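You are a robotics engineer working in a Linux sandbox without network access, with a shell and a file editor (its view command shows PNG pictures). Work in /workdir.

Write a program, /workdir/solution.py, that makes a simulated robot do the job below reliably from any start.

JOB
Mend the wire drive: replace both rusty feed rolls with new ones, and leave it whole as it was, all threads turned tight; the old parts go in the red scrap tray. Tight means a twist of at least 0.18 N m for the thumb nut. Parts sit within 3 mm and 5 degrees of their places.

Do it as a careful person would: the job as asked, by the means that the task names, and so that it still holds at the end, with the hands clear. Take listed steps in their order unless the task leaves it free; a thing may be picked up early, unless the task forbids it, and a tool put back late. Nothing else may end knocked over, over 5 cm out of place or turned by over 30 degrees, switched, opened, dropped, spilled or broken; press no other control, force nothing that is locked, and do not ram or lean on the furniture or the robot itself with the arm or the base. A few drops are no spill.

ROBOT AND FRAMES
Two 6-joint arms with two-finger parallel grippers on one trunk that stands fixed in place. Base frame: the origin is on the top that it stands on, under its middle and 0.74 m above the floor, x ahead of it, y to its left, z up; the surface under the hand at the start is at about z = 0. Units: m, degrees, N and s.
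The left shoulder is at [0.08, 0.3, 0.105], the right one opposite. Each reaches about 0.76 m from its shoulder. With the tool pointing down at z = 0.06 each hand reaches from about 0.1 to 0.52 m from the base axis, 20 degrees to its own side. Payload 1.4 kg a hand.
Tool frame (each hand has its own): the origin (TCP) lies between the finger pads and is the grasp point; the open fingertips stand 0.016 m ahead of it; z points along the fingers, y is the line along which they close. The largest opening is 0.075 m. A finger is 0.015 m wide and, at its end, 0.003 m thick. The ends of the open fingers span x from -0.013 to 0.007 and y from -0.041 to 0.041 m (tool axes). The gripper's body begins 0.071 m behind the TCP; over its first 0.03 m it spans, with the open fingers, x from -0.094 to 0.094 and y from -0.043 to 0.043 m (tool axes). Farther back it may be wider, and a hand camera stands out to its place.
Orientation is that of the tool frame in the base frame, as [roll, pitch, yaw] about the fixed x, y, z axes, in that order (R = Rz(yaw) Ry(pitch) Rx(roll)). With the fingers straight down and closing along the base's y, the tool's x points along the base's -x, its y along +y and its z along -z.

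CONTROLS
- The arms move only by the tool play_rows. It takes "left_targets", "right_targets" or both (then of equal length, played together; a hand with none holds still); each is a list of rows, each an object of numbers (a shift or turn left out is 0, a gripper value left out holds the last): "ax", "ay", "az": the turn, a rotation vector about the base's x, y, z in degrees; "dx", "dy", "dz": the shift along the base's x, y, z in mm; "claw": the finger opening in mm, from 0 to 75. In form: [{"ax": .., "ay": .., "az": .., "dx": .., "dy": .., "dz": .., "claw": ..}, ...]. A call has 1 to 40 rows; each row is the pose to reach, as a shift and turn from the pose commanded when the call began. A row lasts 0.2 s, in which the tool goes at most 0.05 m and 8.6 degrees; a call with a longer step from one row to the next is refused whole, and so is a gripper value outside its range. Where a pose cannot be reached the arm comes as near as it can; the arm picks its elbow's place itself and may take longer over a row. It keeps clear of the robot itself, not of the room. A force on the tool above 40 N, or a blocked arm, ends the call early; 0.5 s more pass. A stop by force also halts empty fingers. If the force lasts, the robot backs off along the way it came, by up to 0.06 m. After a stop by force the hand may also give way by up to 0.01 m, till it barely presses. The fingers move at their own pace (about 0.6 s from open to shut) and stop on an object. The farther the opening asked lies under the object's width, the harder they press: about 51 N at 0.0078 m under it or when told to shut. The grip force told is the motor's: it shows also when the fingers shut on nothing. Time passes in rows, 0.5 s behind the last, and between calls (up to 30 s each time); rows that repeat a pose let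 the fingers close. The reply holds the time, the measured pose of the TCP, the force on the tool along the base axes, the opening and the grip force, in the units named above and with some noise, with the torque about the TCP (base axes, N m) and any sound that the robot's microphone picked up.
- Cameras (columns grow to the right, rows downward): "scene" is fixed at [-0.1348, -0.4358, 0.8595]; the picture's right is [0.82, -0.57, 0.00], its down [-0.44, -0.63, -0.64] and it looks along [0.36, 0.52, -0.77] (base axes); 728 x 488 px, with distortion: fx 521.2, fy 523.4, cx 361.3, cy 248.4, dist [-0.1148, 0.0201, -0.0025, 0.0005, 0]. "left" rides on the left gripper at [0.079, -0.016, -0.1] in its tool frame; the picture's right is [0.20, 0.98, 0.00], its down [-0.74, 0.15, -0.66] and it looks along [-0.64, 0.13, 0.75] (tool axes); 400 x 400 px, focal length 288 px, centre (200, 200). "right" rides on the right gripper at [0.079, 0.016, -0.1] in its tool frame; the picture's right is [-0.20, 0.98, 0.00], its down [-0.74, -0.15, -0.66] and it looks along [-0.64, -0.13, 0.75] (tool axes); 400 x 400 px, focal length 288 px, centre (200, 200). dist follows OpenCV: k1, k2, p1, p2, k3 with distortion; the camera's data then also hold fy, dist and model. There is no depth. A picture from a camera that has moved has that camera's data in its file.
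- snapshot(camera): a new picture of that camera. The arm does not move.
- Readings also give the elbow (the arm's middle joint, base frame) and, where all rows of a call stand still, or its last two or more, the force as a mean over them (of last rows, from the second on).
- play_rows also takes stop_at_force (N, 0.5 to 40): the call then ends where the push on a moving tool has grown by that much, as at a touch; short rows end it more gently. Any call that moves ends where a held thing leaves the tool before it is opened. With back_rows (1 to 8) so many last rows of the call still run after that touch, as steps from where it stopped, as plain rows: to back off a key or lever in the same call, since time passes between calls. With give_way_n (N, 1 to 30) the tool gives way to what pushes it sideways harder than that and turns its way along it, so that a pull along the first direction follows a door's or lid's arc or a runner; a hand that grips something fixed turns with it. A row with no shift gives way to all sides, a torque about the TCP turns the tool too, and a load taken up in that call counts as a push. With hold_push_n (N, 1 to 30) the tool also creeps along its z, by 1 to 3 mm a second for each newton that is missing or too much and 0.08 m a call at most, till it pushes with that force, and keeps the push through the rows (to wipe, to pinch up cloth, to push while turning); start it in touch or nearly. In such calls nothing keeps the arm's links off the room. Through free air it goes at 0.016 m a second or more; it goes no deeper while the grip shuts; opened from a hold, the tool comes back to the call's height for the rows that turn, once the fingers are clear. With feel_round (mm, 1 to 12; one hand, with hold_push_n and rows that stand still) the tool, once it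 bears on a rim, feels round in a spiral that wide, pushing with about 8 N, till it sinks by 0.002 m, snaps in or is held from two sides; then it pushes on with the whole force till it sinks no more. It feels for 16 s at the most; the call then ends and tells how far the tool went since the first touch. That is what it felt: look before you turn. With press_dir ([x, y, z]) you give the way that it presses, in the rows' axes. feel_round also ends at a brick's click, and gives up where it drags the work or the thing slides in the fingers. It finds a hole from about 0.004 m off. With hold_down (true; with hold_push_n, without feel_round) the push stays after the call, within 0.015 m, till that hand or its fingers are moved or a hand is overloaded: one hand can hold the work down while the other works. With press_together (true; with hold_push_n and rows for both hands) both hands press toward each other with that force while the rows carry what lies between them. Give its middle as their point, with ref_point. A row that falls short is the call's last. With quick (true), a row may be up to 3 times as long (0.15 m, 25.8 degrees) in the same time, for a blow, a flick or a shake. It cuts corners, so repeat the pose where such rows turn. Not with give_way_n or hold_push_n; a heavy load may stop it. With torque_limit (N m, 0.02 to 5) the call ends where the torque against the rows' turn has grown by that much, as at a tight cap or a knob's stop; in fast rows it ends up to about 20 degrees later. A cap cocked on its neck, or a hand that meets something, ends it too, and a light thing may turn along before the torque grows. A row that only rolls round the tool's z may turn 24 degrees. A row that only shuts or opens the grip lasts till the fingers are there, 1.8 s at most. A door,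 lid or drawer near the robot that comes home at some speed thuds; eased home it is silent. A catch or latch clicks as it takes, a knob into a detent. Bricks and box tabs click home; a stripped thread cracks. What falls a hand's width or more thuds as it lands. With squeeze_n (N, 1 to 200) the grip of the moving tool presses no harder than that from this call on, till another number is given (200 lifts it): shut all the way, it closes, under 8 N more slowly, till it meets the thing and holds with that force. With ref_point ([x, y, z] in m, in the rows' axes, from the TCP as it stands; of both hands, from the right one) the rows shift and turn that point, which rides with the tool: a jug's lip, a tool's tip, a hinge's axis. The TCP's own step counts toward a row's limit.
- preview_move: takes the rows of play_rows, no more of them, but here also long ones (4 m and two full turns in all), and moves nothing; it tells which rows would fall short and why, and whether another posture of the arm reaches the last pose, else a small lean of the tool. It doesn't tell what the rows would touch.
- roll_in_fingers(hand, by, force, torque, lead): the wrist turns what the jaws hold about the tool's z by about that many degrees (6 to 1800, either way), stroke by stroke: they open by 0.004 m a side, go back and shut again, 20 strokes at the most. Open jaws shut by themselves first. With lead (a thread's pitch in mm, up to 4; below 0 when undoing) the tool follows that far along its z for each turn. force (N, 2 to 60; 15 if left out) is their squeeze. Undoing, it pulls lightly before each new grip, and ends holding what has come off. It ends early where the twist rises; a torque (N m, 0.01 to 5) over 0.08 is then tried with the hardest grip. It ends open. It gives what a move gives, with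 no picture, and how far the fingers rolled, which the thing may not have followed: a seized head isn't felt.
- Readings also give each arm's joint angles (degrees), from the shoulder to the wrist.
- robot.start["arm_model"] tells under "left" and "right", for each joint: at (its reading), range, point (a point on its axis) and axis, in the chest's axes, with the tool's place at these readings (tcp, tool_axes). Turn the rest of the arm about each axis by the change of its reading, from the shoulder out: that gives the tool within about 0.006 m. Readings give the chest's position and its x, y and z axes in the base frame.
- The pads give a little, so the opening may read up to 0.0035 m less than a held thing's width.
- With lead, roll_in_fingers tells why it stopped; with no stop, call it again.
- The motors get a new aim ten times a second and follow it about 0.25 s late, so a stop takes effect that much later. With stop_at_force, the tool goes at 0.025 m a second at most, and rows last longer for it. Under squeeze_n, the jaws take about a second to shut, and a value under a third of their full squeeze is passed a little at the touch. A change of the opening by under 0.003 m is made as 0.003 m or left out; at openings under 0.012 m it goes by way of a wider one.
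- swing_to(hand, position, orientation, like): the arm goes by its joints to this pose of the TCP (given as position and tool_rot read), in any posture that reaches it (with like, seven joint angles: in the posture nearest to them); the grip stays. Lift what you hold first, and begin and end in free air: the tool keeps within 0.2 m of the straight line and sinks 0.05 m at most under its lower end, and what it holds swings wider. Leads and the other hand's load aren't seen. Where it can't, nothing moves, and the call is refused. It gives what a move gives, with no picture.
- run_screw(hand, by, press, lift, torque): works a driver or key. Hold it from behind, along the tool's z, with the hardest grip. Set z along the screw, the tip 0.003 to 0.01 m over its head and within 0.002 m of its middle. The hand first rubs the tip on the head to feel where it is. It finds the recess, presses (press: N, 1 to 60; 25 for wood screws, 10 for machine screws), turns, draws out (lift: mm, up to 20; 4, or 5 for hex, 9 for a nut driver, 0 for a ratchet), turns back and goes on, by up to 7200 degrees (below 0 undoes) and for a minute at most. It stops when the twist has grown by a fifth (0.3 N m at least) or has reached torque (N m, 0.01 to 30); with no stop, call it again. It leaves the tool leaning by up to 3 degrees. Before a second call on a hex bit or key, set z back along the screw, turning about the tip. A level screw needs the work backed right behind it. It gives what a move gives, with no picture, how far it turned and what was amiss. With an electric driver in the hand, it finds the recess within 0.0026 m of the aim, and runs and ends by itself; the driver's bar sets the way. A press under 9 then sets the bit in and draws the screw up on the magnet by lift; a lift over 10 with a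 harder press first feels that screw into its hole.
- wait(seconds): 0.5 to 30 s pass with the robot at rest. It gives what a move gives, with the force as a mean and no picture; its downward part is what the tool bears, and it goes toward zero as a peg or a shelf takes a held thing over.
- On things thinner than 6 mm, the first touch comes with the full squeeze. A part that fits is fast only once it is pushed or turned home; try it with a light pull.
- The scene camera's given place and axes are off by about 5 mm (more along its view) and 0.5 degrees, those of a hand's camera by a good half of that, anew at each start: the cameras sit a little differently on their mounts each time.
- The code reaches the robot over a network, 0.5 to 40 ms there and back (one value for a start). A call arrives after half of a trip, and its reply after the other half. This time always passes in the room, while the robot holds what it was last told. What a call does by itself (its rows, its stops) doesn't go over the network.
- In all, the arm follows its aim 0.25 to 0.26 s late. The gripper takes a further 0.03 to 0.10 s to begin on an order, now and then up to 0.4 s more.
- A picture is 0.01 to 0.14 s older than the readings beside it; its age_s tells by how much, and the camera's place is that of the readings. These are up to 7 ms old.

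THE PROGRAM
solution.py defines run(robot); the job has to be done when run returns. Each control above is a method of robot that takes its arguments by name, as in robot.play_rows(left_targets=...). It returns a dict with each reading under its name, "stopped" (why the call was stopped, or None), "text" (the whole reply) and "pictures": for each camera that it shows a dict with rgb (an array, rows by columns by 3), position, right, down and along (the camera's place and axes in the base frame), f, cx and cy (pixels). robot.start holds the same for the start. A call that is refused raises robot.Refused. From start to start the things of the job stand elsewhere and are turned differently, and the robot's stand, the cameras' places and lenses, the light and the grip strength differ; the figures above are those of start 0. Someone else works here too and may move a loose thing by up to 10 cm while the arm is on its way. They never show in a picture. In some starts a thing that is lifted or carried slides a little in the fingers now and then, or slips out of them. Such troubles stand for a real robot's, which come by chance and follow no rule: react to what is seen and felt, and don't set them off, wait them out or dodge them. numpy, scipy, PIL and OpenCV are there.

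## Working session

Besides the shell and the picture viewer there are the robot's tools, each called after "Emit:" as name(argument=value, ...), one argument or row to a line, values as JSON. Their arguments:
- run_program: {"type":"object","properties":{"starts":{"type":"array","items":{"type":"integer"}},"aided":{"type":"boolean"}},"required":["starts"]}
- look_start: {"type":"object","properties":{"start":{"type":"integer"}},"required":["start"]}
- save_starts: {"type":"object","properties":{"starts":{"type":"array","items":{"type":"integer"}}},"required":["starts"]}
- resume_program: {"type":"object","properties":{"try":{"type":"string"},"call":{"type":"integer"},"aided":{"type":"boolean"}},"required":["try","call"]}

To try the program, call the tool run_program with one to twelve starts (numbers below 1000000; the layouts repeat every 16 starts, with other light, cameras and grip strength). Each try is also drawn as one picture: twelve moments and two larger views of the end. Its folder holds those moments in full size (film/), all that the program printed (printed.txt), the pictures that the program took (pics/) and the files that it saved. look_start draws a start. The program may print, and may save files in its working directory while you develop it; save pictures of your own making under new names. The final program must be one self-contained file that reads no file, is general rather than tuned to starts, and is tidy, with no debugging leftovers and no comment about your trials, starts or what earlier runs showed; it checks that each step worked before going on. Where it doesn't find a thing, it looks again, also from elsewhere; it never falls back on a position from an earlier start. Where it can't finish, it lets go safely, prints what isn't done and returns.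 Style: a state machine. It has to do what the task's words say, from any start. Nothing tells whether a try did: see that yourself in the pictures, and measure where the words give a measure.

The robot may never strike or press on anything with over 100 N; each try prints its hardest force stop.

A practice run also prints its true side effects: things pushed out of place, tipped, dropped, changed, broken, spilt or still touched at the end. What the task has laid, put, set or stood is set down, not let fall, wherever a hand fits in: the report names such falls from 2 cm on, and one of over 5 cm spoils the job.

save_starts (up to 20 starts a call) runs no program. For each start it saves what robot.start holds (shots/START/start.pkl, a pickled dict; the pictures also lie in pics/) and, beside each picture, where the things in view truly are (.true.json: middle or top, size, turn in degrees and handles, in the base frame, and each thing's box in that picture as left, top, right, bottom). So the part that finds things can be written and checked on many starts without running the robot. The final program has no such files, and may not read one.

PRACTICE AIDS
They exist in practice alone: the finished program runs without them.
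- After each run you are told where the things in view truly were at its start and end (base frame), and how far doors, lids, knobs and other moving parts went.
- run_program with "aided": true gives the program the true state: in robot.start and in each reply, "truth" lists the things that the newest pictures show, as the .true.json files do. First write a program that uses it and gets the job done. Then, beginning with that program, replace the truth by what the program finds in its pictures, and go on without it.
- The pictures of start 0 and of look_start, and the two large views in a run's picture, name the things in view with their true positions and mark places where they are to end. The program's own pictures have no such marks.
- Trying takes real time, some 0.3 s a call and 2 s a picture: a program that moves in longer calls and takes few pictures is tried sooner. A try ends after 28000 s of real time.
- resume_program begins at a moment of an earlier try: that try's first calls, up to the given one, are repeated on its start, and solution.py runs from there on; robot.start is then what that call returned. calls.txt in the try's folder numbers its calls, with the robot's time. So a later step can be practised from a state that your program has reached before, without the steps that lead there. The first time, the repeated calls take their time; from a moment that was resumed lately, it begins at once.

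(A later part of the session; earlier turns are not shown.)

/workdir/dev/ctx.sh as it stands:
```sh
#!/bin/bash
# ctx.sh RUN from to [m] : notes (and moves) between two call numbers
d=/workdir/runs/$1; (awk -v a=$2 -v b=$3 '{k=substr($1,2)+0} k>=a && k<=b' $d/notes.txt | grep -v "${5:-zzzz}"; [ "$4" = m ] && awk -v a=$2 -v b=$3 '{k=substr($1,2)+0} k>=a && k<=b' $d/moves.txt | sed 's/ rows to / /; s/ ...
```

```bash
cd /workdir && dev/ctx.sh 024_start38 340 372 - "locate [^n]" | grep -v "^#3[0-9]* drive" | cut -c1-130 | tail -12;  dev/ctx.sh 024_start38 366 371 m "" | grep " r " | cut -c1-150; echo; dev/ctx.sh 024_start34 358 369 m "locate [^n]" | cut -c1-150; echo;  dev/ctx.sh 024_start44 637 643 | cut -c1-150
```

```text
#344 grip 0.80 147 [0.1 0. -0.2 0.1 0.2 -0. ]
#344 hover error [-2.1 5.2 -53. ] 4.580065398432325
#351 grip 0.81 147 [0.1 0. -0.1 0. 0.1 -0. ]
#351 hover error [-2.9 4.5 -53. ] 4.561182576703808
#358 grip 0.81 147 [-0. -0. 0. -0. -0. -0.]
#358 hover error [-2.9 4.4 -53.1] 4.595198141460799
#365 grip 0.81 147 [0. 0. -0. 0. 0. -0.]
#365 hover error [-2.9 4.3 -53.2] 4.594207403057519
#372 grip 0.81 147 [0. -0. 0. 0. 0. -0.]
#372 hover error [-2.8 4.3 -53.1] 4.674402244072951
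#372 TROUBLE ROLL_ON the right hand does not get to its place
#372 STATE RECOVER t=610 cpu=62
#366 r 1 [0. -0.1 -0. 0. 0. -0. ] | p [301.3 -67.8 175.9] j [42.8 18.8 70.1 84. 87.1 -2.8] w 38.4 F [-1.4, -1.5, -1.8]
#367 r 1 [0. 0. 0. 0. 0. -0.] | p [301.3 -67.7 175.9] j [42.8 18.8 70.1 84. 87.1 -2.8] w 38.4 F [-0.7, -1.2, -1.6]
#368 r 1 [0. 0. 0. -0. 0. 0.] | p [301.3 -67.7 175.9] j [42.8 18.8 70.1 84. 87.1 -2.8] w 38.4 F [-0.9, -1.3, -2.4]
#369 r 1 [0. 0. 0. 0. 0. -0.] | p [301.3 -67.7 175.9] j [42.8 18.8 70.1 84. 87.1 -2.8] w 38.4 F [-1.3, -1.5, -1.9]
#370 r 1 [0. 0. 0. -0. 0. 0.] | p [301.3 -67.7 175.9] j [42.8 18.8 70.1 84. 87.1 -2.8] w 38.4 F [-1.3, -0.9, -1.1]
#371 r 1 [0. 0. 0. 0. 0. -0.] | p [301.3 -67.7 175.9] j [42.8 18.8 70.1 84. 87.1 -2.8] w 38.4 F [-1.3, -0.2, -2.1]

#358 r 1 [0.1 0.6 8.1 0.6 0.1 0. ] | p [195.1 83.2 106.3] j [92.6 30.1 90.9 63.3 137.7 -83.4] w 38.3 F [0.6, -2.7, -2.2]
#359 r 1 [0. 0. 0. -0. 0. -0. 54.] | p [195.5 83.3 106.1] j [92.5 30.1 90.9 63.3 137.7 -83.6] w 54.4 F [0.6, -0.5, -0.6]
#360 r 3 [0. -0.6 24.5 0. -0. 0. ] | p [195.5 82.3 129.6] j [92.5 28.8 87.5 68.4 137.7 -83.6] w 54.4 F [0.4, -0.2, -2.1]
#361 drive 0.74 415 jump [-0.1 0.1 0.3 0. 0.1 0. ]
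#361 STATE ROLL_ON t=631 cpu=57
#361 grip for new roll 5.294506158711888 ('right', -15, 80)
#362 r 16 [-102.7 -8.6 -68.9 15.2 33.2 -46. 75. ] | p [92.6 74.3 68. ] j [92.6 41.2 64.8 83.6 97.9 -37.5] w 75.1 F [0.4, -1.2, 1.6]
#363 locate new roll 0.84 131 at [101. 72.3 4. ] tilt 0 err [0. 0.3 -2. ] t0
#364 r 1 [0. 0. 0. 0. 0. 0. 54.] | p [93. 73.6 67. ] j [92.4 41.4 64.8 83.7 97.7 -37.4] w 54.0 F [1.2, -0.5, 0.7]
#365 r 2 [0.5 4.3 -23.8 0.1 0.2 -0.1] | p [93.1 78.1 43.9] j [92.4 42.9 67.2 79.5 97.7 -37.4] w 54.0 F [-0.7, 3.3, 1.6]
#366 r 1 [0.1 -0.3 -5.6 -0.2 0.5 0.3] | p [94.1 77.6 37.8] j [92.1 43.2 68.3 78.4 97.4 -37.7] w 54.0 F [-0.3, -9.6, -1.0]
#367 r 1 [-0.6 0.3 0. -0. 0.2 0.3] | p [93.6 77.7 37.9] j [92.1 43.1 68.3 78.4 97.3 -37.7] w 54.0 F [-0.5, -1.6, 0.6]
#368 locate new roll 0.83 156 at [101. 71.9 5.3] tilt 0 err [0. -0.1 -0.7] t0
#368 hover error [-0.3 -0.2 0.2] 0.20273072257188704
#369 TXT ["right hand out of reach, approached as far as the arm can: row 2 (row 2: the arm would meet the robot's body; short by 0.007 m and 0.0 degr
#369 down lag [-0.3 0.9 8.7]
#369 TROUBLE ROLL_ON the fingers do not get down beside the new roll
#369 STATE RECOVER t=641 cpu=59
#369 r 2 [0.1 -0.1 -14.3 -0.1 0. -0. ] | p [93. 78.6 31.3] j [92.2 43.6 69. 77.3 97.3 -37.7] w 54.0 F [0.5, 0.4, 1.1]

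#638 drive 0.81 412 jump [-0.4 0.7 0.1 -0.1 0.4 0. ]
#638 STATE INSPECT t=889 cpu=64
#641 locate rusty roll 0.68 46 at [385.6 173.4 5.2] tilt 11 err [15.6 4.4 -4.8] t0
#641 locate rusty roll 0.48 37 at [387.8 236.3 12.6] tilt 0 err [16.8 5.3 2.6] t0
#641 locate scrap tray 0.82 114 at [385.2 203.9 13. ] tilt 1 err [15.2 3.9 -2. ] t0
#641 locate rusty roll 0.49 37 at [387.7 236.3 12.4] tilt 0 err [16.7 5.3 2.4] t0
#641 TROUBLE INSPECT the scrap is not as it was left
#641 STATE RECOVER t=902 cpu=66
```

```bash
cd /workdir; ls; wc -l src/*.py dev/*.py; cat dev/mk.sh; cat src/00_head.py src/10_solids.py src/15_parts.py
```

```text
dev
pics
runs
shots
solution.py
src
start0
   104 src/00_head.py
   116 src/10_solids.py
    87 src/15_parts.py
   309 src/20_vision.py
    92 src/30_hand.py
   267 src/40_arm.py
    72 src/45_plan.py
   220 src/50_world.py
   307 src/55_hands.py
   177 src/58_fit.py
   191 src/60_job.py
    17 dev/a.py
    32 dev/b.py
    53 dev/ba.py
    46 dev/base.py
    12 dev/c.py
     9 dev/cam.py
    12 dev/chk.py
     4 dev/crop.py
    14 dev/d.py
    72 dev/dbg.py
    52 dev/dry.py
    23 dev/e1.py
    22 dev/e2.py
    16 dev/e3.py
    11 dev/e4.py
    17 dev/e5.py
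    30 dev/e6.py
    13 dev/e7.py
    23 dev/e8.py
     4 dev/ed.py
    22 dev/f1.py
    73 dev/fing.py
    34 dev/kin.py
    21 dev/lib.py
    30 dev/model0.py
    13 dev/mont.py
     7 dev/off.py
    14 dev/ortho.py
    28 dev/pic.py
    11 dev/t1.py
    32 dev/t10.py
    22 dev/t11.py
    10 dev/t12.py
    18 dev/t13.py
     9 dev/t14.py
     9 dev/t15.py
     6 dev/t16.py
    42 dev/t17.py
     5 dev/t18.py
     7 dev/t19.py
    14 dev/t2.py
    16 dev/t3.py
    17 dev/t4.py
    22 dev/t5.py
    31 dev/t6.py
    26 dev/t7.py
    10 dev/t8.py
    19 dev/t9.py
    17 dev/tri.py
    41 dev/x1.py
    13 dev/x2.py
    25 dev/x3.py
    14 dev/x4.py
  3102 total
#!/bin/bash
cd /workdir; cat src/[0-9]*.py dev/dbg.py ${1:+dev/$1.py} > solution.py; python3 -c "import ast;ast.parse(open('/workdir/solution.py').read())"
"""Replace the two feed rolls of the wire drive.

The program is a state machine (see Job at the end).  The hand cameras are the
measuring instruments: solid models of the drive and of its parts are fitted to
the edges in their pictures, which gives the true pose of the hand beside the
drive and of whatever the hand is about to take or already holds.
"""
import enum
import itertools
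import re

import cv2
import numpy as np
from scipy import ndimage
from scipy.spatial.transform import Rotation

MM = 1e-3
UP = np.array([0.0, 0.0, 1.0])


# ---------------------------------------------------------------------------
# Poses (4 x 4 matrices)
# ---------------------------------------------------------------------------

def pose(position=(0, 0, 0), axes=None):
    T = np.eye(4)
    T[:3, 3] = position
    if axes is not None:
        T[:3, :3] = axes
    return T


def inv(T):
    return pose(-T[:3, :3].T @ T[:3, 3], T[:3, :3].T)


def apply(T, points):
    return np.asarray(points) @ T[:3, :3].T + T[:3, 3]


def apply_all(poses, points):
    return points @ poses[:, :3, :3].transpose(0, 2, 1) + poses[:, None, :3, 3]


def turn(rotvec):
    return Rotation.from_rotvec(rotvec).as_matrix()


def turn_z(degrees):
    return turn(np.radians(degrees) * UP)


def rotvec(axes):
    return Rotation.from_matrix(axes).as_rotvec()


def small(v):
    """The pose of a shift v[:3] and a turn v[3:]."""
    return pose(v[:3], turn(v[3:]))


def unsmall(T):
    return np.r_[T[:3, 3], rotvec(T[:3, :3])]


def shifted(T, shift):
    return pose(T[:3, 3] + shift, T[:3, :3])


def turned_about(T, point, axes):
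    return pose(point + axes @ (T[:3, 3] - point), axes @ T[:3, :3])


def unit(v):
    return v / np.maximum(np.linalg.norm(v, axis=-1, keepdims=True), 1e-12)


def turn_between(a, b):
    """The shortest turn that takes direction a to direction b."""
    axis = np.cross(a, b)
    return turn(unit(axis) * np.arctan2(np.linalg.norm(axis), a @ b))


def angle_between(a, b):
    return np.degrees(np.arctan2(np.linalg.norm(np.cross(a, b)), a @ b))


def heading(v):
    return np.degrees(np.arctan2(v[1], v[0]))


def wrap(degrees, period=360.0):
    return (degrees + period / 2) % period - period / 2


def flat(v):
    return np.array([v[0], v[1], 0.0])


def gap(a, b):
    """The level distance between two points."""
    return float(np.hypot(a[0] - b[0], a[1] - b[1]))


# ---------------------------------------------------------------------------
# Solid models
# ---------------------------------------------------------------------------

GREY, BLACK, YELLOW, RUST, BLUE, GREEN, RED, STEEL, WOOD = range(9)
# Look of each material beside the grey bench: log brightness, redness, yellowness.
LOOKS = np.array([[0.0, 0.0, 0.0], [-1.2, 0.0, 0.0], [-0.05, 0.27, 1.3], [-0.6, 0.29, 0.31], [-0.1, -0.4, -0.65],
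                  [-0.9, -0.56, -0.21], [-0.35, 0.92, 0.52], [0.1, 0.0, 0.0], [0.1, 0.23, 0.44]])
# Of the coloured materials: the least chroma, and how far the hue may stray (degrees).
TINTS = {YELLOW: (0.58, 10), RUST: (0.23, 9), BLUE: (0.25, 18), GREEN: (0.25, 16), RED: (0.6, 10), WOOD: (0.29, 7)}
ALONG_X = turn([0, np.pi / 2, 0])
ALONG_Y = turn([np.pi / 2, 0, 0])


class Solid:
    """A box, or a tube about its own z.  Sizes are half sizes; of a tube: radius, bore, length."""

    def __init__(self, is_box, frame, size, material, weight):
        self.is_box, self.frame, self.size = is_box, frame, np.asarray(size, float)
        self.material, self.weight = material, weight

    def moved(self, T, weight=1.0):
        return Solid(self.is_box, T @ self.frame, self.size, self.material, self.weight * weight)

    def hit(self, origin, rays):
        """How far each ray goes till it meets the solid (inf if it misses), and the face met."""
        o = (origin - self.frame[:3, 3]) @ self.frame[:3, :3]
        d = rays @ self.frame[:3, :3]
        d = np.where(np.abs(d) < 1e-9, 1e-9, d)
        slab_in = (-np.sign(d) * self.size - o) / d
        slab_out = (np.sign(d) * self.size - o) / d
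        if self.is_box:
            near = slab_in.max(1)
            return np.where((near < slab_out.min(1)) & (near > 0), near, np.inf), slab_in.argmax(1)
        a, b, c = d[:, 0] ** 2 + d[:, 1] ** 2, d[:, :2] @ o[:2], o[:2] @ o[:2]
        root = b * b - a * (c - self.size[0] ** 2)
        half = np.sqrt(np.maximum(root, 0))
        near = np.maximum((-b - half) / a, slab_in[:, 2])
        far = np.minimum((-b + half) / a, slab_out[:, 2])
        face = np.where(near > slab_in[:, 2], 0, 2)
        if self.size[1] > 0:
            in_bore = a * near ** 2 + 2 * b * near + c < self.size[1] ** 2
            wall = (-b + np.sqrt(np.maximum(b * b - a * (c - self.size[1] ** 2), 0))) / a
            near, face = np.where(in_bore, wall, near), np.where(in_bore, 1, face)
        return np.where((root > 0) & (near < far) & (near > 0), near, np.inf), face

    def distance(self, points):
        """How far points lie from the solid, or from the room under it."""
        points = np.maximum(points, [-np.inf, -np.inf, self.frame[2, 3]])
        p = np.abs((points - self.frame[:3, 3]) @ self.frame[:3, :3])
        if self.is_box:
            out = p - self.size
        else:
            out = np.stack([np.hypot(p[..., 0], p[..., 1]), p[..., 2]], -1) - self.size[::2]
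        return np.linalg.norm(np.maximum(out, 0), axis=-1) + np.minimum(out.max(-1), 0)

    def outline(self, eye, step):
        """Points along the edges and contours, their tangents, and which edge each lies on."""
        lines, circles = [], []
        if self.is_box:
            for i in range(3):
                for s, t in ((1, 1), (1, -1), (-1, 1), (-1, -1)):
                    middle = np.roll([0.0, s, t], i) * self.size
                    lines.append((middle, np.eye(3)[i], self.size[i]))
        else:
            radius, bore, length = self.size
            circles = [(r, z) for r in (radius, bore) if r > 0 for z in (length, -length)]
            o = (eye - self.frame[:3, 3]) @ self.frame[:3, :3]
            if np.hypot(o[0], o[1]) > radius:
                spread = np.arccos(radius / np.hypot(o[0], o[1]))
                for a in np.arctan2(o[1], o[0]) + np.array([spread, -spread]):
                    lines.append((radius * np.array([np.cos(a), np.sin(a), 0]), UP, length))
        points, tangents = [np.zeros((0, 3))], [np.zeros((0, 3))]
        for middle, along, length in lines:
            n = int(2 * length / step)
            points.append(middle + np.outer((np.arange(n) - (n - 1) / 2) * step, along))
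            tangents.append(np.tile(along, (n, 1)))
        for r, z in circles:
            a = np.linspace(0, 2 * np.pi, max(10, int(2 * np.pi * r / step)), endpoint=False)
            points.append(np.c_[r * np.cos(a), r * np.sin(a), np.full(len(a), z)])
            tangents.append(np.c_[-np.sin(a), np.cos(a), np.zeros(len(a))])
        edge = np.concatenate([np.full(len(p), i) for i, p in enumerate(points)])
        return apply(self.frame, np.vstack(points)), np.vstack(tangents) @ self.frame[:3, :3].T, edge


def box(x, y, size_x, size_y, z0, z1, material, weight=1.0, yaw=0.0):
    frame = pose(np.array([x, y, (z0 + z1) / 2]) * MM, turn_z(yaw))
    return Solid(True, frame, np.array([size_x, size_y, z1 - z0]) * MM / 2, material, weight)


def disc(x, y, radius, z0, z1, material, weight=1.0, bore=0.0):
    frame = pose(np.array([x, y, (z0 + z1) / 2]) * MM)
    return Solid(False, frame, np.array([radius, bore, (z1 - z0) / 2]) * MM, material, weight)


def rod(middle, axes, radius, length, material, weight=1.0):
    return Solid(False, pose(np.array(middle) * MM, axes), np.array([radius, 0, length / 2]) * MM,
                 material, weight)


def placed(solids, T, weight=1.0):
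    """The solids at pose T; with weight 0 they only hide what lies behind them."""
    return [s.moved(T, weight) for s in solids]


def cast(solids, origin, rays):
    """For each ray the depth, the index of the solid met (-1 for none) and its face."""
    depth = np.full(len(rays), np.inf)
    index, face = np.full(len(rays), -1), np.zeros(len(rays), int)
    for i, solid in enumerate(solids):
        d, f = solid.hit(origin, rays)
        nearer = d < depth
        depth[nearer], index[nearer], face[nearer] = d[nearer], i, f[nearer]
    return depth, index, face


# ---------------------------------------------------------------------------
# The parts (mm).  The drive's frame lies on the bench under the middle of the
# guard, with x toward the motor.  A loose part's frame lies in its underside.
# ---------------------------------------------------------------------------

SHAFT_X, SHAFT_Y = 16.0, 33.0
GUARD_SEAT, ROLL_SEAT, NUT_SEAT = 78.0, 90.0, 102.0
HUB_TOP, STUD_TOP, PIN_TOP, PIN_Y = 100.0, 109.0, 102.0, 78.0


def drive_body():
    solids = [box(37.4, 0, 149.3, 189.7, 68.8, 76.2, STEEL, 0.5),
              box(36.1, 0, 9.3, 7.4, 78, 97, YELLOW),
              disc(-3.2, 0, 16.2, 78, 86.1, BLACK, 0.5),
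              box(34.7, 0, 114.6, 149.4, 0, 0.1, GREEN, 0.3),
              box(32, 0, 104.6, 104.6, 0, 68.8, GREEN, 0),
              rod((125, 0, 35), ALONG_X, 28, 110, BLACK, 0)]
    for s in (1, -1):
        x, y = SHAFT_X, s * SHAFT_Y
        solids += [disc(0, s * 78.4, 3.9, 78, 101, STEEL, 0.3),
                   box(36.2, s * 83.2, 17.1, 17.5, 78, 102.4, STEEL, 0.3),
                   rod((36.2, s * 83.3, 93.6), ALONG_Y, 3.6, 40.6, YELLOW),
                   disc(x, y, 22.9, 78, 89, BLACK, 0.5),
                   disc(x, y, 15, 89, 89.6, STEEL),
                   disc(x, y, 10.8, 89.6, 99.6, STEEL, 0.5),
                   disc(x, y, 3.2, 99.6, 108, STEEL, 0.3),
                   box(84.2, s * 32.9, 62.5, 16, 79.7, 88, BLACK, yaw=s * 60),
                   disc(72.2, s * 12.1, 4.8, 88, 92.7, STEEL),
                   disc(90.2, s * 43.3, 14.9, 88.6, 101.8, STEEL),
                   disc(90.2, s * 43.3, 4.8, 101.8, 102.7, BLACK)]
    return solids


def guard_body():
    solids = [box(0, 0, 72.2, 176.5, 46.2, 46.5, YELLOW), box(0, 0, 14.5, 49, 46.5, 64.7, YELLOW, 0.3)]
    return solids + [disc(0, s * PIN_Y, 7.5, 0, 46.2, YELLOW) for s in (1, -1)]


def tray_body():
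    walls = [box(s * 53.5, 0, 3, 150, 0, 30, RED) for s in (1, -1)]
    return walls + [box(0, s * 73.5, 110, 3, 0, 30, RED) for s in (1, -1)] + [box(0, 0, 104, 144, 0, 4, RED, 0.01)]


def on_shafts(height):
    return [pose(np.array([SHAFT_X, s * SHAFT_Y, height]) * MM) for s in (1, -1)]


class Kind:
    """A kind of thing: its solids, its seats on the drive, and how it is gripped.

    top is the height of its coloured face, entry the height over its seat at
    which it meets its pin, tips_at that of the fingertips over its underside.
    """

    def __init__(self, name, solids, colour, top, seats=(), entry=0.0, width=0.0, tips_at=0.0,
                 yaws=range(0, 360, 10), leans=(-25, -15, 0, 10, 20, 30, 40)):
        self.name, self.solids, self.colour, self.seats = name, solids, colour, seats
        self.top, self.entry, self.width, self.tips_at = top * MM, entry * MM, width * MM, tips_at * MM
        self.yaws, self.leans = yaws, leans
        self.opening = self.width + 14 * MM
        self.hull = np.vstack([s.outline(np.zeros(3), 0.012)[0] for s in solids if s.material != BLUE])
        top = self.hull[self.hull[:, 2] > self.top - 0.5 * MM]
        self.outline = np.vstack([top[::2] * [1, 1, 0], top[::4] * [0.5, 0.5, 0], np.zeros(3)])
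        self.radius = np.linalg.norm(self.hull[:, :2], axis=1).max()


DRIVE = drive_body()
GUARD = Kind("guard", guard_body(), YELLOW, 46.5, [pose(GUARD_SEAT * MM * UP)], PIN_TOP - GUARD_SEAT,
             width=50, tips_at=50, yaws=(0,), leans=(20, 30))
OLD_ROLL = Kind("rusty roll", [disc(0, 0, 20, 0, 12, RUST, bore=11.2)], RUST, 12,
                on_shafts(ROLL_SEAT), HUB_TOP - ROLL_SEAT, width=40, tips_at=2.5)
NEW_ROLL = Kind("new roll", [disc(0, 0, 20, 0, 12, STEEL, 0.5, bore=11.2), disc(0, 0, 18, 11.9, 12.05, BLUE, bore=13)],
                BLUE, 12, on_shafts(ROLL_SEAT), HUB_TOP - ROLL_SEAT, width=40, tips_at=2.5)
NUT = Kind("thumb nut", [disc(0, 0, 14.4, 0, 14.4, BLACK)], BLACK, 14.4,
           on_shafts(NUT_SEAT), STUD_TOP - NUT_SEAT, width=29, tips_at=3.5)
TRAY = Kind("scrap tray", tray_body(), RED, 18)
BOARD = Kind("peg board", [box(0, 0, 70, 150, 0, 12, WOOD)] + [disc(0, s * 37, 8, 12, 20, WOOD, 0.01) for s in (1, -1)],
             WOOD, 12)
MAST = [disc(0, 0, 48, 0, 100, BLACK), box(-90, 0, 200, 60, 0, 600, BLACK)]
BENCH = box(300, 0, 2000, 2000, -200, 0, GREY)


def on_bench(point):
    """Whether a point lies on the part of the bench where the hands can work."""
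    return -0.02 < point[0] < 0.58 and abs(point[1]) < 0.65
```

```bash
cd /workdir; cat src/30_hand.py src/40_arm.py src/45_plan.py
```

```text
# ---------------------------------------------------------------------------
# The gripper, as its own camera sees it
# ---------------------------------------------------------------------------

# Outline of a finger in the tool frame (mm; y from the finger's inner face outward).
FINGER = np.array([[-46.94, 2.01, -32.0], [-17.94, 0.19, 1.15], [-4.6, 0.0, 14.95],
                   [6.06, 1.78, 19.64], [6.01, 7.71, -12.46], [6.48, 17.9, -38.0]])
FINGER_SAMPLES = (20, 5, 2, 9, 14)
FINGER_SHADOW = np.array([[-60.0, 1.0, -47.0], [-17.9, 0.2, 1.2], [-4.6, 0.0, 15.0], [5.0, 1.8, 17.0],
                          [6.0, 7.7, -12.5], [7.0, 33.0, -60.0], [-60.0, 33.0, -71.0]])
BODY_EDGE = np.array([[-20.0, 150.0, -51.0], [-20.0, -150.0, -51.0]])


def nominal_mount(side):
    """The hand camera's pose in the tool frame, as drawn."""
    s = 1 if side == "left" else -1
    axes = [[s * 0.203, -0.7385, -0.643], [0.9792, s * 0.153, s * 0.1333], [0.0, -0.6567, 0.7542]]
    return pose([0.0787, -s * 0.0164, -0.1003], Rotation.from_matrix(axes).as_matrix())


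def finger_points(outline, sign, opening):
    return outline * [1, sign, 1] * MM + [0, sign * opening / 2, 0]


def measure_mount(picture, side, opening):
    """The camera's true pose in the tool frame, from the outlines of the open fingers."""
    points, tangents = [], []
    for sign in (1, -1):
        corners = finger_points(FINGER, sign, opening)
        for a, b, n in zip(corners, corners[1:], FINGER_SAMPLES):
            points.append(a + np.outer((np.arange(n) + 0.8) / (n + 0.6), b - a))
            tangents.append(np.tile(unit(b - a) * sign, (n, 1)))
    points, tangents = np.vstack(points), np.vstack(tangents)
    guess, cov = inv(nominal_mount(side)), spread(2.5, 0.4, nominal_mount(side))
    fit = Fit(guess)
    for reach, sigmas in ((24, (12, 10, 8, 6, 5, 4)), (10, (4, 3, 3, 2)), (6, (1.5, 1, 1))):
        seen = apply(fit.T, points)
        along = picture.project(seen + 1e-4 * tangents @ fit.T[:3, :3].T) - picture.project(seen)
        edges = Edges(picture, seen, unit(along)[:, ::-1] * [1, -1], np.tile([0.5, 0, 0], (len(seen), 1)),
                      np.ones(len(seen)), reach)
        fit = settle(picture, edges, fit.T, guess, cov, sigmas)
    return inv(fit.T), fit.agreement


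def mask_gripper(picture, mount, opening):
    """Takes the pixels that show the gripper itself out of the picture."""
    covered = np.zeros(picture.free.shape, np.uint8)

    def pixels(points):
        return picture.project(apply(inv(mount), points))

    shapes = [pixels(finger_points(FINGER_SHADOW, sign, opening)) for sign in (1, -1)]
    edge = pixels(BODY_EDGE * MM)
    shapes.append(np.vstack([edge, edge[::-1] + [0, 400]]))
    for shape in shapes:
        cv2.fillPoly(covered, [np.round(shape).astype(np.int32)], 1)
    picture.free = cv2.dilate(covered, np.ones((7, 7), np.uint8)) == 0
    picture.balance()


# The finger's sections (mm): z, least x, thickness.
FINGER_SECTIONS = ((16, -4, 3), (8, -12, 4), (0, -19, 5), (-12, -30, 8), (-25, -41, 13), (-38, -56, 20),
                   (-46, -68, 31), (-52, -92, 32), (-64, -92, 32))
PINCH = np.array([0.0, 0.0, 10.0]) * MM
TIP_CORNERS = np.array([[5.0, 0.0, 16.0], [-4.0, 0.0, 16.0]]) * MM


def hand_hull(mount, opening):
    """Points all over the hand, in the tool frame."""
    half = opening / MM / 2
    points = [(x, s * y, z) for z, least, thickness in FINGER_SECTIONS for s in (1, -1)
              for x in np.linspace(least, 5.5, 2 + int(-least / 22)) for y in (half, half + thickness)]
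    points += [(x, y, z) for x in (-92, -44, 5) for y in (-47, 0, 47) for z in (-56, -75)]
    points += [(-44 + 45 * np.cos(a), 35 * np.sin(a), z) for a in np.arange(8) * np.pi / 4 for z in (-100, -140, -180)]
    camera = mount[:3, 3] / MM + [6, 0, -8]
    points += [camera + [x, y, z] for x in (-17, 17) for y in (-15, 15) for z in (-17, 17)]
    points += [camera * [k, k, 1] for k in (0.2, 0.45, 0.7)]
    return np.array(points, float) * MM


def downward(yaw, lean=0.0):
    """Tool axes with the fingers down, pointing by lean toward the heading yaw, away from the camera."""
    return turn_z(yaw) @ turn([0, -np.radians(lean), 0]) @ np.diag([-1.0, 1.0, -1.0])


def grasp(kind, yaw, lean):
    """The tool's pose in the frame of a thing that it grips."""
    axes = downward(yaw, lean)
    height = kind.tips_at - ((TIP_CORNERS - PINCH) @ axes.T)[:, 2].min()
    return pose(height * UP - axes @ PINCH, axes)


# ---------------------------------------------------------------------------
# The arms
# ---------------------------------------------------------------------------

class Trouble(Exception):
    """A step did not work; the job looks at the state of things and goes on from there."""


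class Chain:
    """An arm's kinematics, for many postures at once."""

    def __init__(self, model, chest):
        self.used = [i for i, (low, high) in enumerate(model["range"]) if high > low]
        self.home = np.radians(model["at"])[self.used]
        self.limits = np.radians(model["range"])[self.used].T
        self.points = apply(chest, np.array(model["point"])[self.used])
        self.axes = unit(np.array(model["axis"])[self.used]) @ chest[:3, :3].T
        self.tool = chest @ pose(model["tcp"], Rotation.from_matrix(np.transpose(model["tool_axes"])).as_matrix())

    def forward(self, postures):
        """The tool poses, and for each joint the motion that it gives to the base's origin."""
        T = np.tile(np.eye(4), (len(postures), 1, 1))
        twists = np.zeros((len(postures), 6, len(self.used)))
        for i, (point, axis) in enumerate(zip(self.points, self.axes)):
            twists[:, 3:, i] = T[:, :3, :3] @ axis
            twists[:, :3, i] = np.cross(T[:, :3, :3] @ point + T[:, :3, 3], twists[:, 3:, i])
            step = np.tile(np.eye(4), (len(postures), 1, 1))
            step[:, :3, :3] = turn(np.outer(postures[:, i] - self.home[i], axis))
            step[:, :3, 3] = point - step[:, :3, :3] @ point
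            T = T @ step
        return T @ self.tool, twists

    def solve(self, goals, seed, limits):
        """The postures nearest to the goals, place before direction, and by how much they miss (m)."""
        postures = np.clip(np.broadcast_to(seed, (len(goals), len(self.used))), *limits)
        for weight in [0.2] * 14 + [0.02] * 8:
            T, twists = self.forward(postures)
            error = np.c_[goals[:, :3, 3] - T[:, :3, 3],
                          weight * rotvec(goals[:, :3, :3] @ T[:, :3, :3].transpose(0, 2, 1))]
            miss = np.linalg.norm(error * ([1] * 3 + [0.1 / weight] * 3), axis=1)
            if miss.max() < 1e-5:
                break
            J = np.concatenate([twists[:, :3] + np.cross(twists[:, 3:], T[:, :3, 3:], axis=1),
                                weight * twists[:, 3:]], axis=1)
            pull = np.einsum("nij,ni->nj", J, error)
            stuck = (postures <= limits[0]) & (pull < 0) | (postures >= limits[1]) & (pull > 0)
            J = J * ~stuck[:, None]
            step = np.linalg.solve(J.transpose(0, 2, 1) @ J + (0.02 * weight) ** 2 * np.eye(J.shape[2]),
                                   (pull * ~stuck)[..., None])[..., 0]
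            step /= np.maximum(1, np.abs(step).max(1, keepdims=True) / 0.5)
            postures = np.clip(postures + step, *limits)
        return postures, miss


def between(a, b, shift_step, turn_step=7.0):
    """The poses after a, up to b, on the straight way."""
    shift, spin = b[:3, 3] - a[:3, 3], rotvec(b[:3, :3] @ a[:3, :3].T)
    n = int(max(1, np.ceil(np.linalg.norm(shift) / shift_step), np.ceil(np.degrees(np.linalg.norm(spin)) / turn_step)))
    return [pose(a[:3, 3] + k / n * shift, turn(k / n * spin) @ a[:3, :3]) for k in range(1, n + 1)]


class Arm:
    """One arm.  Its poses are true ones: the motors' readings with the joints' errors taken out."""

    def __init__(self, robot, side):
        start = robot.start
        self.robot, self.side = robot, side
        self.model = start["arm_model"][side]
        self.chest = pose(start["chest position"], np.transpose(start["chest axes"]))
        self.drawn = Chain(self.model, self.chest)
        self.calibrate(np.zeros(6), np.zeros(3))
        self.mount = nominal_mount(side)
        self.held, self.grip = None, None
        self.sees_drive = False
        self.heard = set()
        self.take_in(start)
        self.forget_aim()

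    def calibrate(self, offsets, foot_shift):
        self.offsets = offsets
        self.chain = Chain(self.model, shifted(self.chest, foot_shift))
        self.foot = flat(self.chain.points[0])

    def take_in(self, reply):
        self.reply = reply
        rpy = reply[self.side + "_tool_rot"]
        self.reading = pose(reply[self.side + "_position"], Rotation.from_euler("xyz", rpy, degrees=True).as_matrix())
        told = np.radians(reply[self.side + "_joint angles"])[self.chain.used]
        self.joints = self.drawn.solve(self.reading[None], told, [told - 0.1, told + 0.1])[0][0]
        self.width, self.torque = reply[self.side + "_width"], np.array(reply[self.side + "_torque"])
        for line in reply["text"].splitlines():
            if line.startswith("heard"):
                self.heard.update(re.findall("[a-z]+", line))

    def forget_aim(self):
        self.aim, self.wanted, self.trim = self.reading, self.joints, np.zeros(6)

    @property
    def posture(self):
        return self.joints + self.offsets

    @property
    def pose(self):
        return self.chain.forward(self.posture[None])[0][0]

    @property
    def goal(self):
        """Where the tool was last sent."""
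        return self.chain.forward((self.wanted + self.offsets)[None])[0][0]

    @property
    def lag(self):
        return self.pose[:3, 3] - self.goal[:3, 3]

    @property
    def camera(self):
        return self.pose @ self.mount

    def solve(self, goals, seed=None):
        limits = self.chain.limits + self.offsets + np.radians([[1.0], [-1.0]])
        return self.chain.solve(np.asarray(goals), self.wanted + self.offsets if seed is None else seed, limits)

    def play(self, postures, claw=None, **options):
        """Moves through the postures, with the fingers going to the opening claw.  Only a torque_limit may stop it."""
        wanted = np.asarray(postures) - self.offsets
        aims = [pose(T[:3, 3] + self.trim[:3], turn(self.trim[3:]) @ T[:3, :3]) for T in self.drawn.forward(wanted)[0]]
        steps = [T for a, b in zip([self.aim] + aims, aims) for T in between(a, b, 0.048, 24 if "quick" in options else 8.4)]
        for first in range(0, len(steps), 40):
            rows = []
            for T in steps[first:first + 40]:
                move = np.r_[(T[:3, 3] - self.aim[:3, 3]) / MM, np.degrees(rotvec(T[:3, :3] @ self.aim[:3, :3].T))]
                rows.append(dict(zip(("dx", "dy", "dz", "ax", "ay", "az"), move.tolist())))
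                if claw is not None:
                    rows[-1]["claw"] = float(claw / MM)
            self.take_in(self.robot.play_rows(**{self.side + "_targets": rows}, **options))
            self.aim = T
            if self.reply["stopped"]:
                self.forget_aim()
                if "torque_limit" in options and "torque" in self.reply["stopped"]:
                    return
                raise Trouble(self.reply["stopped"])
        self.wanted = wanted[-1]
        if self.held and not self.holds(self.held.kind):
            raise Trouble("the %s has slipped from the fingers" % self.held.kind.name)

    def holds(self, kind):
        return kind.width - 5 * MM < self.width < kind.width + 3 * MM

    def follow(self, goals, seeds=None, **options):
        """Moves through tool poses.  At the end of its reach the tool leans, but it keeps to their places."""
        postures = self.solve(goals, seeds)[0]
        reached = self.chain.forward(postures)[0]
        jumps = np.abs(np.diff(postures, axis=0, prepend=[self.wanted + self.offsets]))
        if np.abs(reached - goals)[:, :3, 3].max() > 4 * MM or jumps.max() > np.radians(30):
            raise Trouble("the %s arm can't follow that way" % self.side)
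        self.play(postures, **options)

    def line(self, goal, step=0.02, **options):
        self.follow(between(self.goal, goal, step), **options)

    def shift(self, shift, step=0.01, **options):
        self.line(shifted(self.goal, shift), step, **options)

    def upright(self, point, yaw):
        """The tool's pose with the fingers straight down at a point; yaw counts from the line from the foot."""
        return pose(point, downward(heading(point - self.foot) + yaw)) @ pose(-PINCH)

    def yaw_of(self, T):
        return wrap(heading(-T[:3, 0]) - heading(apply(T, PINCH) - self.foot))

    def twist(self, yaw, lead=0.0, step=15.0, **options):
        """Turns the upright tool about its fingertips to that yaw, following a thread of that lead."""
        point, first = apply(self.goal, PINCH), self.yaw_of(self.goal)
        yaws = np.linspace(first, yaw, int(abs(yaw - first) / step) + 2)[1:]
        goals = [self.upright(point + lead * (y - first) / 360 * UP, y) for y in yaws]
        self.follow(goals, self.chain.home, **options, **({"quick": True} if step > 8 else {}))

    def stay(self, rows=1, **options):
        self.play([self.wanted + self.offsets] * rows, **options)

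    def relax(self):
        """Takes the aim back to where the tool is, so that it no longer presses."""
        self.play([self.posture])

    def correct(self, level, upright):
        """Aims beyond the goal by what the soft joints lack.  False if that is within the given bounds."""
        error = np.r_[-self.lag, rotvec(self.goal[:3, :3] @ self.pose[:3, :3].T)]
        error[2] *= abs(error[2]) > upright
        if not error[2] and max(np.linalg.norm(error[:2]), 0.05 * np.linalg.norm(error[3:])) < level:
            return False
        most = np.r_[[12 * MM] * 3, np.radians([3] * 3)]
        self.trim = np.clip(self.trim + 0.8 * error, -most, most)
        return True

    def steady(self, level, upright=2 * MM, tries=5):
        for _ in range(tries):
            if not self.correct(level, upright):
                return
            self.stay()

    def picture(self):
        picture = Picture(self.robot.snapshot(camera=self.side)["pictures"][self.side])
        mask_gripper(picture, self.mount, self.width)
        return picture


class Calibration:
    """A Kalman filter for the drive's pose and for each arm's errors.

    An arm's errors are those of its joints, with a lasting part and a part that
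    fades as the arm moves on, and a shift of its foot.
    """

    LASTING = np.radians([1.0, 2.0, 2.0, 3.5, 2.5, 2.5])
    FADING = np.radians([0.15, 0.2, 0.25, 0.35, 0.3, 0.3])
    FOOT = np.array([12.0, 8.0, 4.0]) * MM

    def __init__(self, arms):
        self.arms = arms
        self.drive = None
        self.errors = np.zeros((len(arms), 15))
        self.cov = np.diag(np.r_[np.zeros(6), np.tile(np.r_[self.LASTING, self.FADING, self.FOOT], len(arms))] ** 2)
        self.last = [arm.joints for arm in arms]

    def suppose(self, drive, cov):
        self.drive = drive
        self.cov[:6], self.cov[:, :6] = 0, 0
        self.cov[:6, :6] = cov

    def fade(self, arm):
        k = self.arms.index(arm)
        fading = np.arange(6) + 15 * k + 12
        keep = 0.98 * np.exp(-np.linalg.norm(arm.joints - self.last[k]) / np.radians(80))
        self.last[k] = arm.joints
        self.errors[k, 6:12] *= keep
        self.cov[fading] *= keep
        self.cov[:, fading] *= keep
        self.cov[fading, fading] += (1 - keep ** 2) * self.FADING ** 2
        self.hand_out()

    def expect(self, arm):
        """The drive's pose in the arm's camera, its covariance, and how it hangs on the state."""
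        first = 6 + 15 * self.arms.index(arm)
        twists = arm.chain.forward(arm.posture[None])[1][0]
        H = np.zeros((6, len(self.cov)))
        H[:, :6] = np.eye(6)
        H[:, first:first + 15] = -twist_map(inv(self.drive)) @ np.c_[twists, twists, np.eye(6, 3)]
        return inv(arm.camera) @ self.drive, H @ self.cov @ H.T, H

    def learn(self, arm, fit):
        before = np.zeros(len(self.cov))
        for _ in range(3):
            guess, cov, H = self.expect(arm)
            gain = self.cov @ H.T @ np.linalg.solve(np.eye(6) + fit.info @ cov, fit.info)
            change = gain @ (unsmall(inv(guess) @ fit.T) + H @ before)
            self.drive = self.drive @ small((change - before)[:6])
            self.errors += (change - before)[6:].reshape(self.errors.shape)
            before = change
            self.hand_out()
        self.cov = self.cov - gain @ H @ self.cov
        self.cov = (self.cov + self.cov.T) / 2

    def hand_out(self):
        for arm, errors in zip(self.arms, self.errors):
            arm.calibrate(errors[:6] + errors[6:12], errors[12:])


# ---------------------------------------------------------------------------
# Planning
# ---------------------------------------------------------------------------

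def clearance(poses, hull, obstacles):
    """For each tool pose: the least room left beyond what is needed, and how cramped it is."""
    points = apply_all(poses, hull)
    needed = 0.06 * np.maximum(np.linalg.norm(hull - PINCH, axis=1) - 0.025, 0)
    least, cramped = np.ones(len(poses)), np.zeros(len(poses))
    low, high = points.min((0, 1)), points.max((0, 1))
    for solid in obstacles:
        middle = solid.frame[:3, 3]
        near = np.linalg.norm(solid.size) + 0.06
        if gap(np.clip(middle, low, high), middle) < near and low[2] < middle[2] + near:
            room = solid.distance(points) - needed
            least = np.minimum(least, room.min(1))
            cramped += np.exp(-np.maximum(room, -0.01) / (0.003 + needed)).max(1) ** 2
    return least, np.sqrt(cramped)


def rate(arm, goals, hull, obstacles, margin=0.0):
    """The cost of each tool pose as a place to work and to rise from (inf if it won't do)."""
    goals = np.asarray(goals)
    postures, miss = arm.solve(goals, arm.chain.home)
    cost = np.full(len(goals), np.inf)
    fits = np.flatnonzero(miss < 0.3 * MM)
    if len(fits):
        goals, postures = goals[fits], postures[fits]
        raised_miss = arm.solve(goals + np.pad(0.025 * UP[:, None], ((0, 1), (3, 0))), postures)[1]
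        room, cramped = clearance(goals, hull, obstacles)
        joints = np.degrees(postures - arm.offsets)
        spare = np.minimum(joints - np.degrees(arm.chain.limits[0]), np.degrees(arm.chain.limits[1]) - joints)
        strain = (np.exp(-spare / 4).sum(1) + (np.maximum(joints[:, 2] - 90, 0) / 55) ** 4
                  + ((joints[:, 4] - 90) / 100) ** 2 + (joints[:, 5] / 200) ** 2)
        reach = np.linalg.norm((goals[:, :3, 3] - arm.foot)[:, :2], axis=1)
        total = 4 * cramped + strain + raised_miss / 0.005 + (reach / 0.45) ** 4
        cost[fits] = np.where((room > margin) & (raised_miss < 12 * MM), total, np.inf)
    return cost


def swing(a, b):
    n = int(np.ceil(np.degrees(np.abs(b - a).max()) / 6)) + 1
    return np.linspace(a, b, n + 1)[1:]


def find_way(arm, start, end, hull, obstacles):
    """Postures that lead from start to end: up, round by the joints, and down.  None if there is no room."""
    ends = arm.chain.forward(np.array([start, end]))[0]

    def climb(k, height):
        rise = max(0.0, height - ends[k][2, 3])
        seed = (start, end)[k]
        return np.vstack([seed, arm.solve(between(ends[k], shifted(ends[k], rise * UP), 0.02), seed)[0]])

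    best = (np.inf, None)
    allowed = min(0.0, clearance(ends, hull, obstacles)[0].min() - 2 * MM)
    for height in (0.0, 0.07, 0.11, 0.15, 0.18, 0.21, 0.24):
        up, down = climb(0, height), climb(1, height)[::-1]
        turned = np.r_[up[-1, :5], down[0, 5]], np.r_[down[0, :5], up[-1, 5]]
        for via in (None,) + turned:
            across = swing(up[-1], down[0]) if via is None else np.vstack([swing(up[-1], via), swing(via, down[0])])
            way = np.vstack([up[1:], across, down[1:]])
            poses = arm.chain.forward(way)[0]
            room = clearance(poses, hull, obstacles)[0]
            travel = np.linalg.norm(np.diff(poses[:, :2, 3], axis=0, prepend=ends[:1, :2, 3]), axis=1)
            travel += 0.1 * np.abs(np.diff(way[:, 5], prepend=start[5]))
            cost = 0.002 * len(way) + 30 * travel @ np.exp(-np.maximum(room, -0.02) / 0.008)
            if room.min() > allowed and cost < best[0]:
                best = (cost, way)
    return best[1]
```

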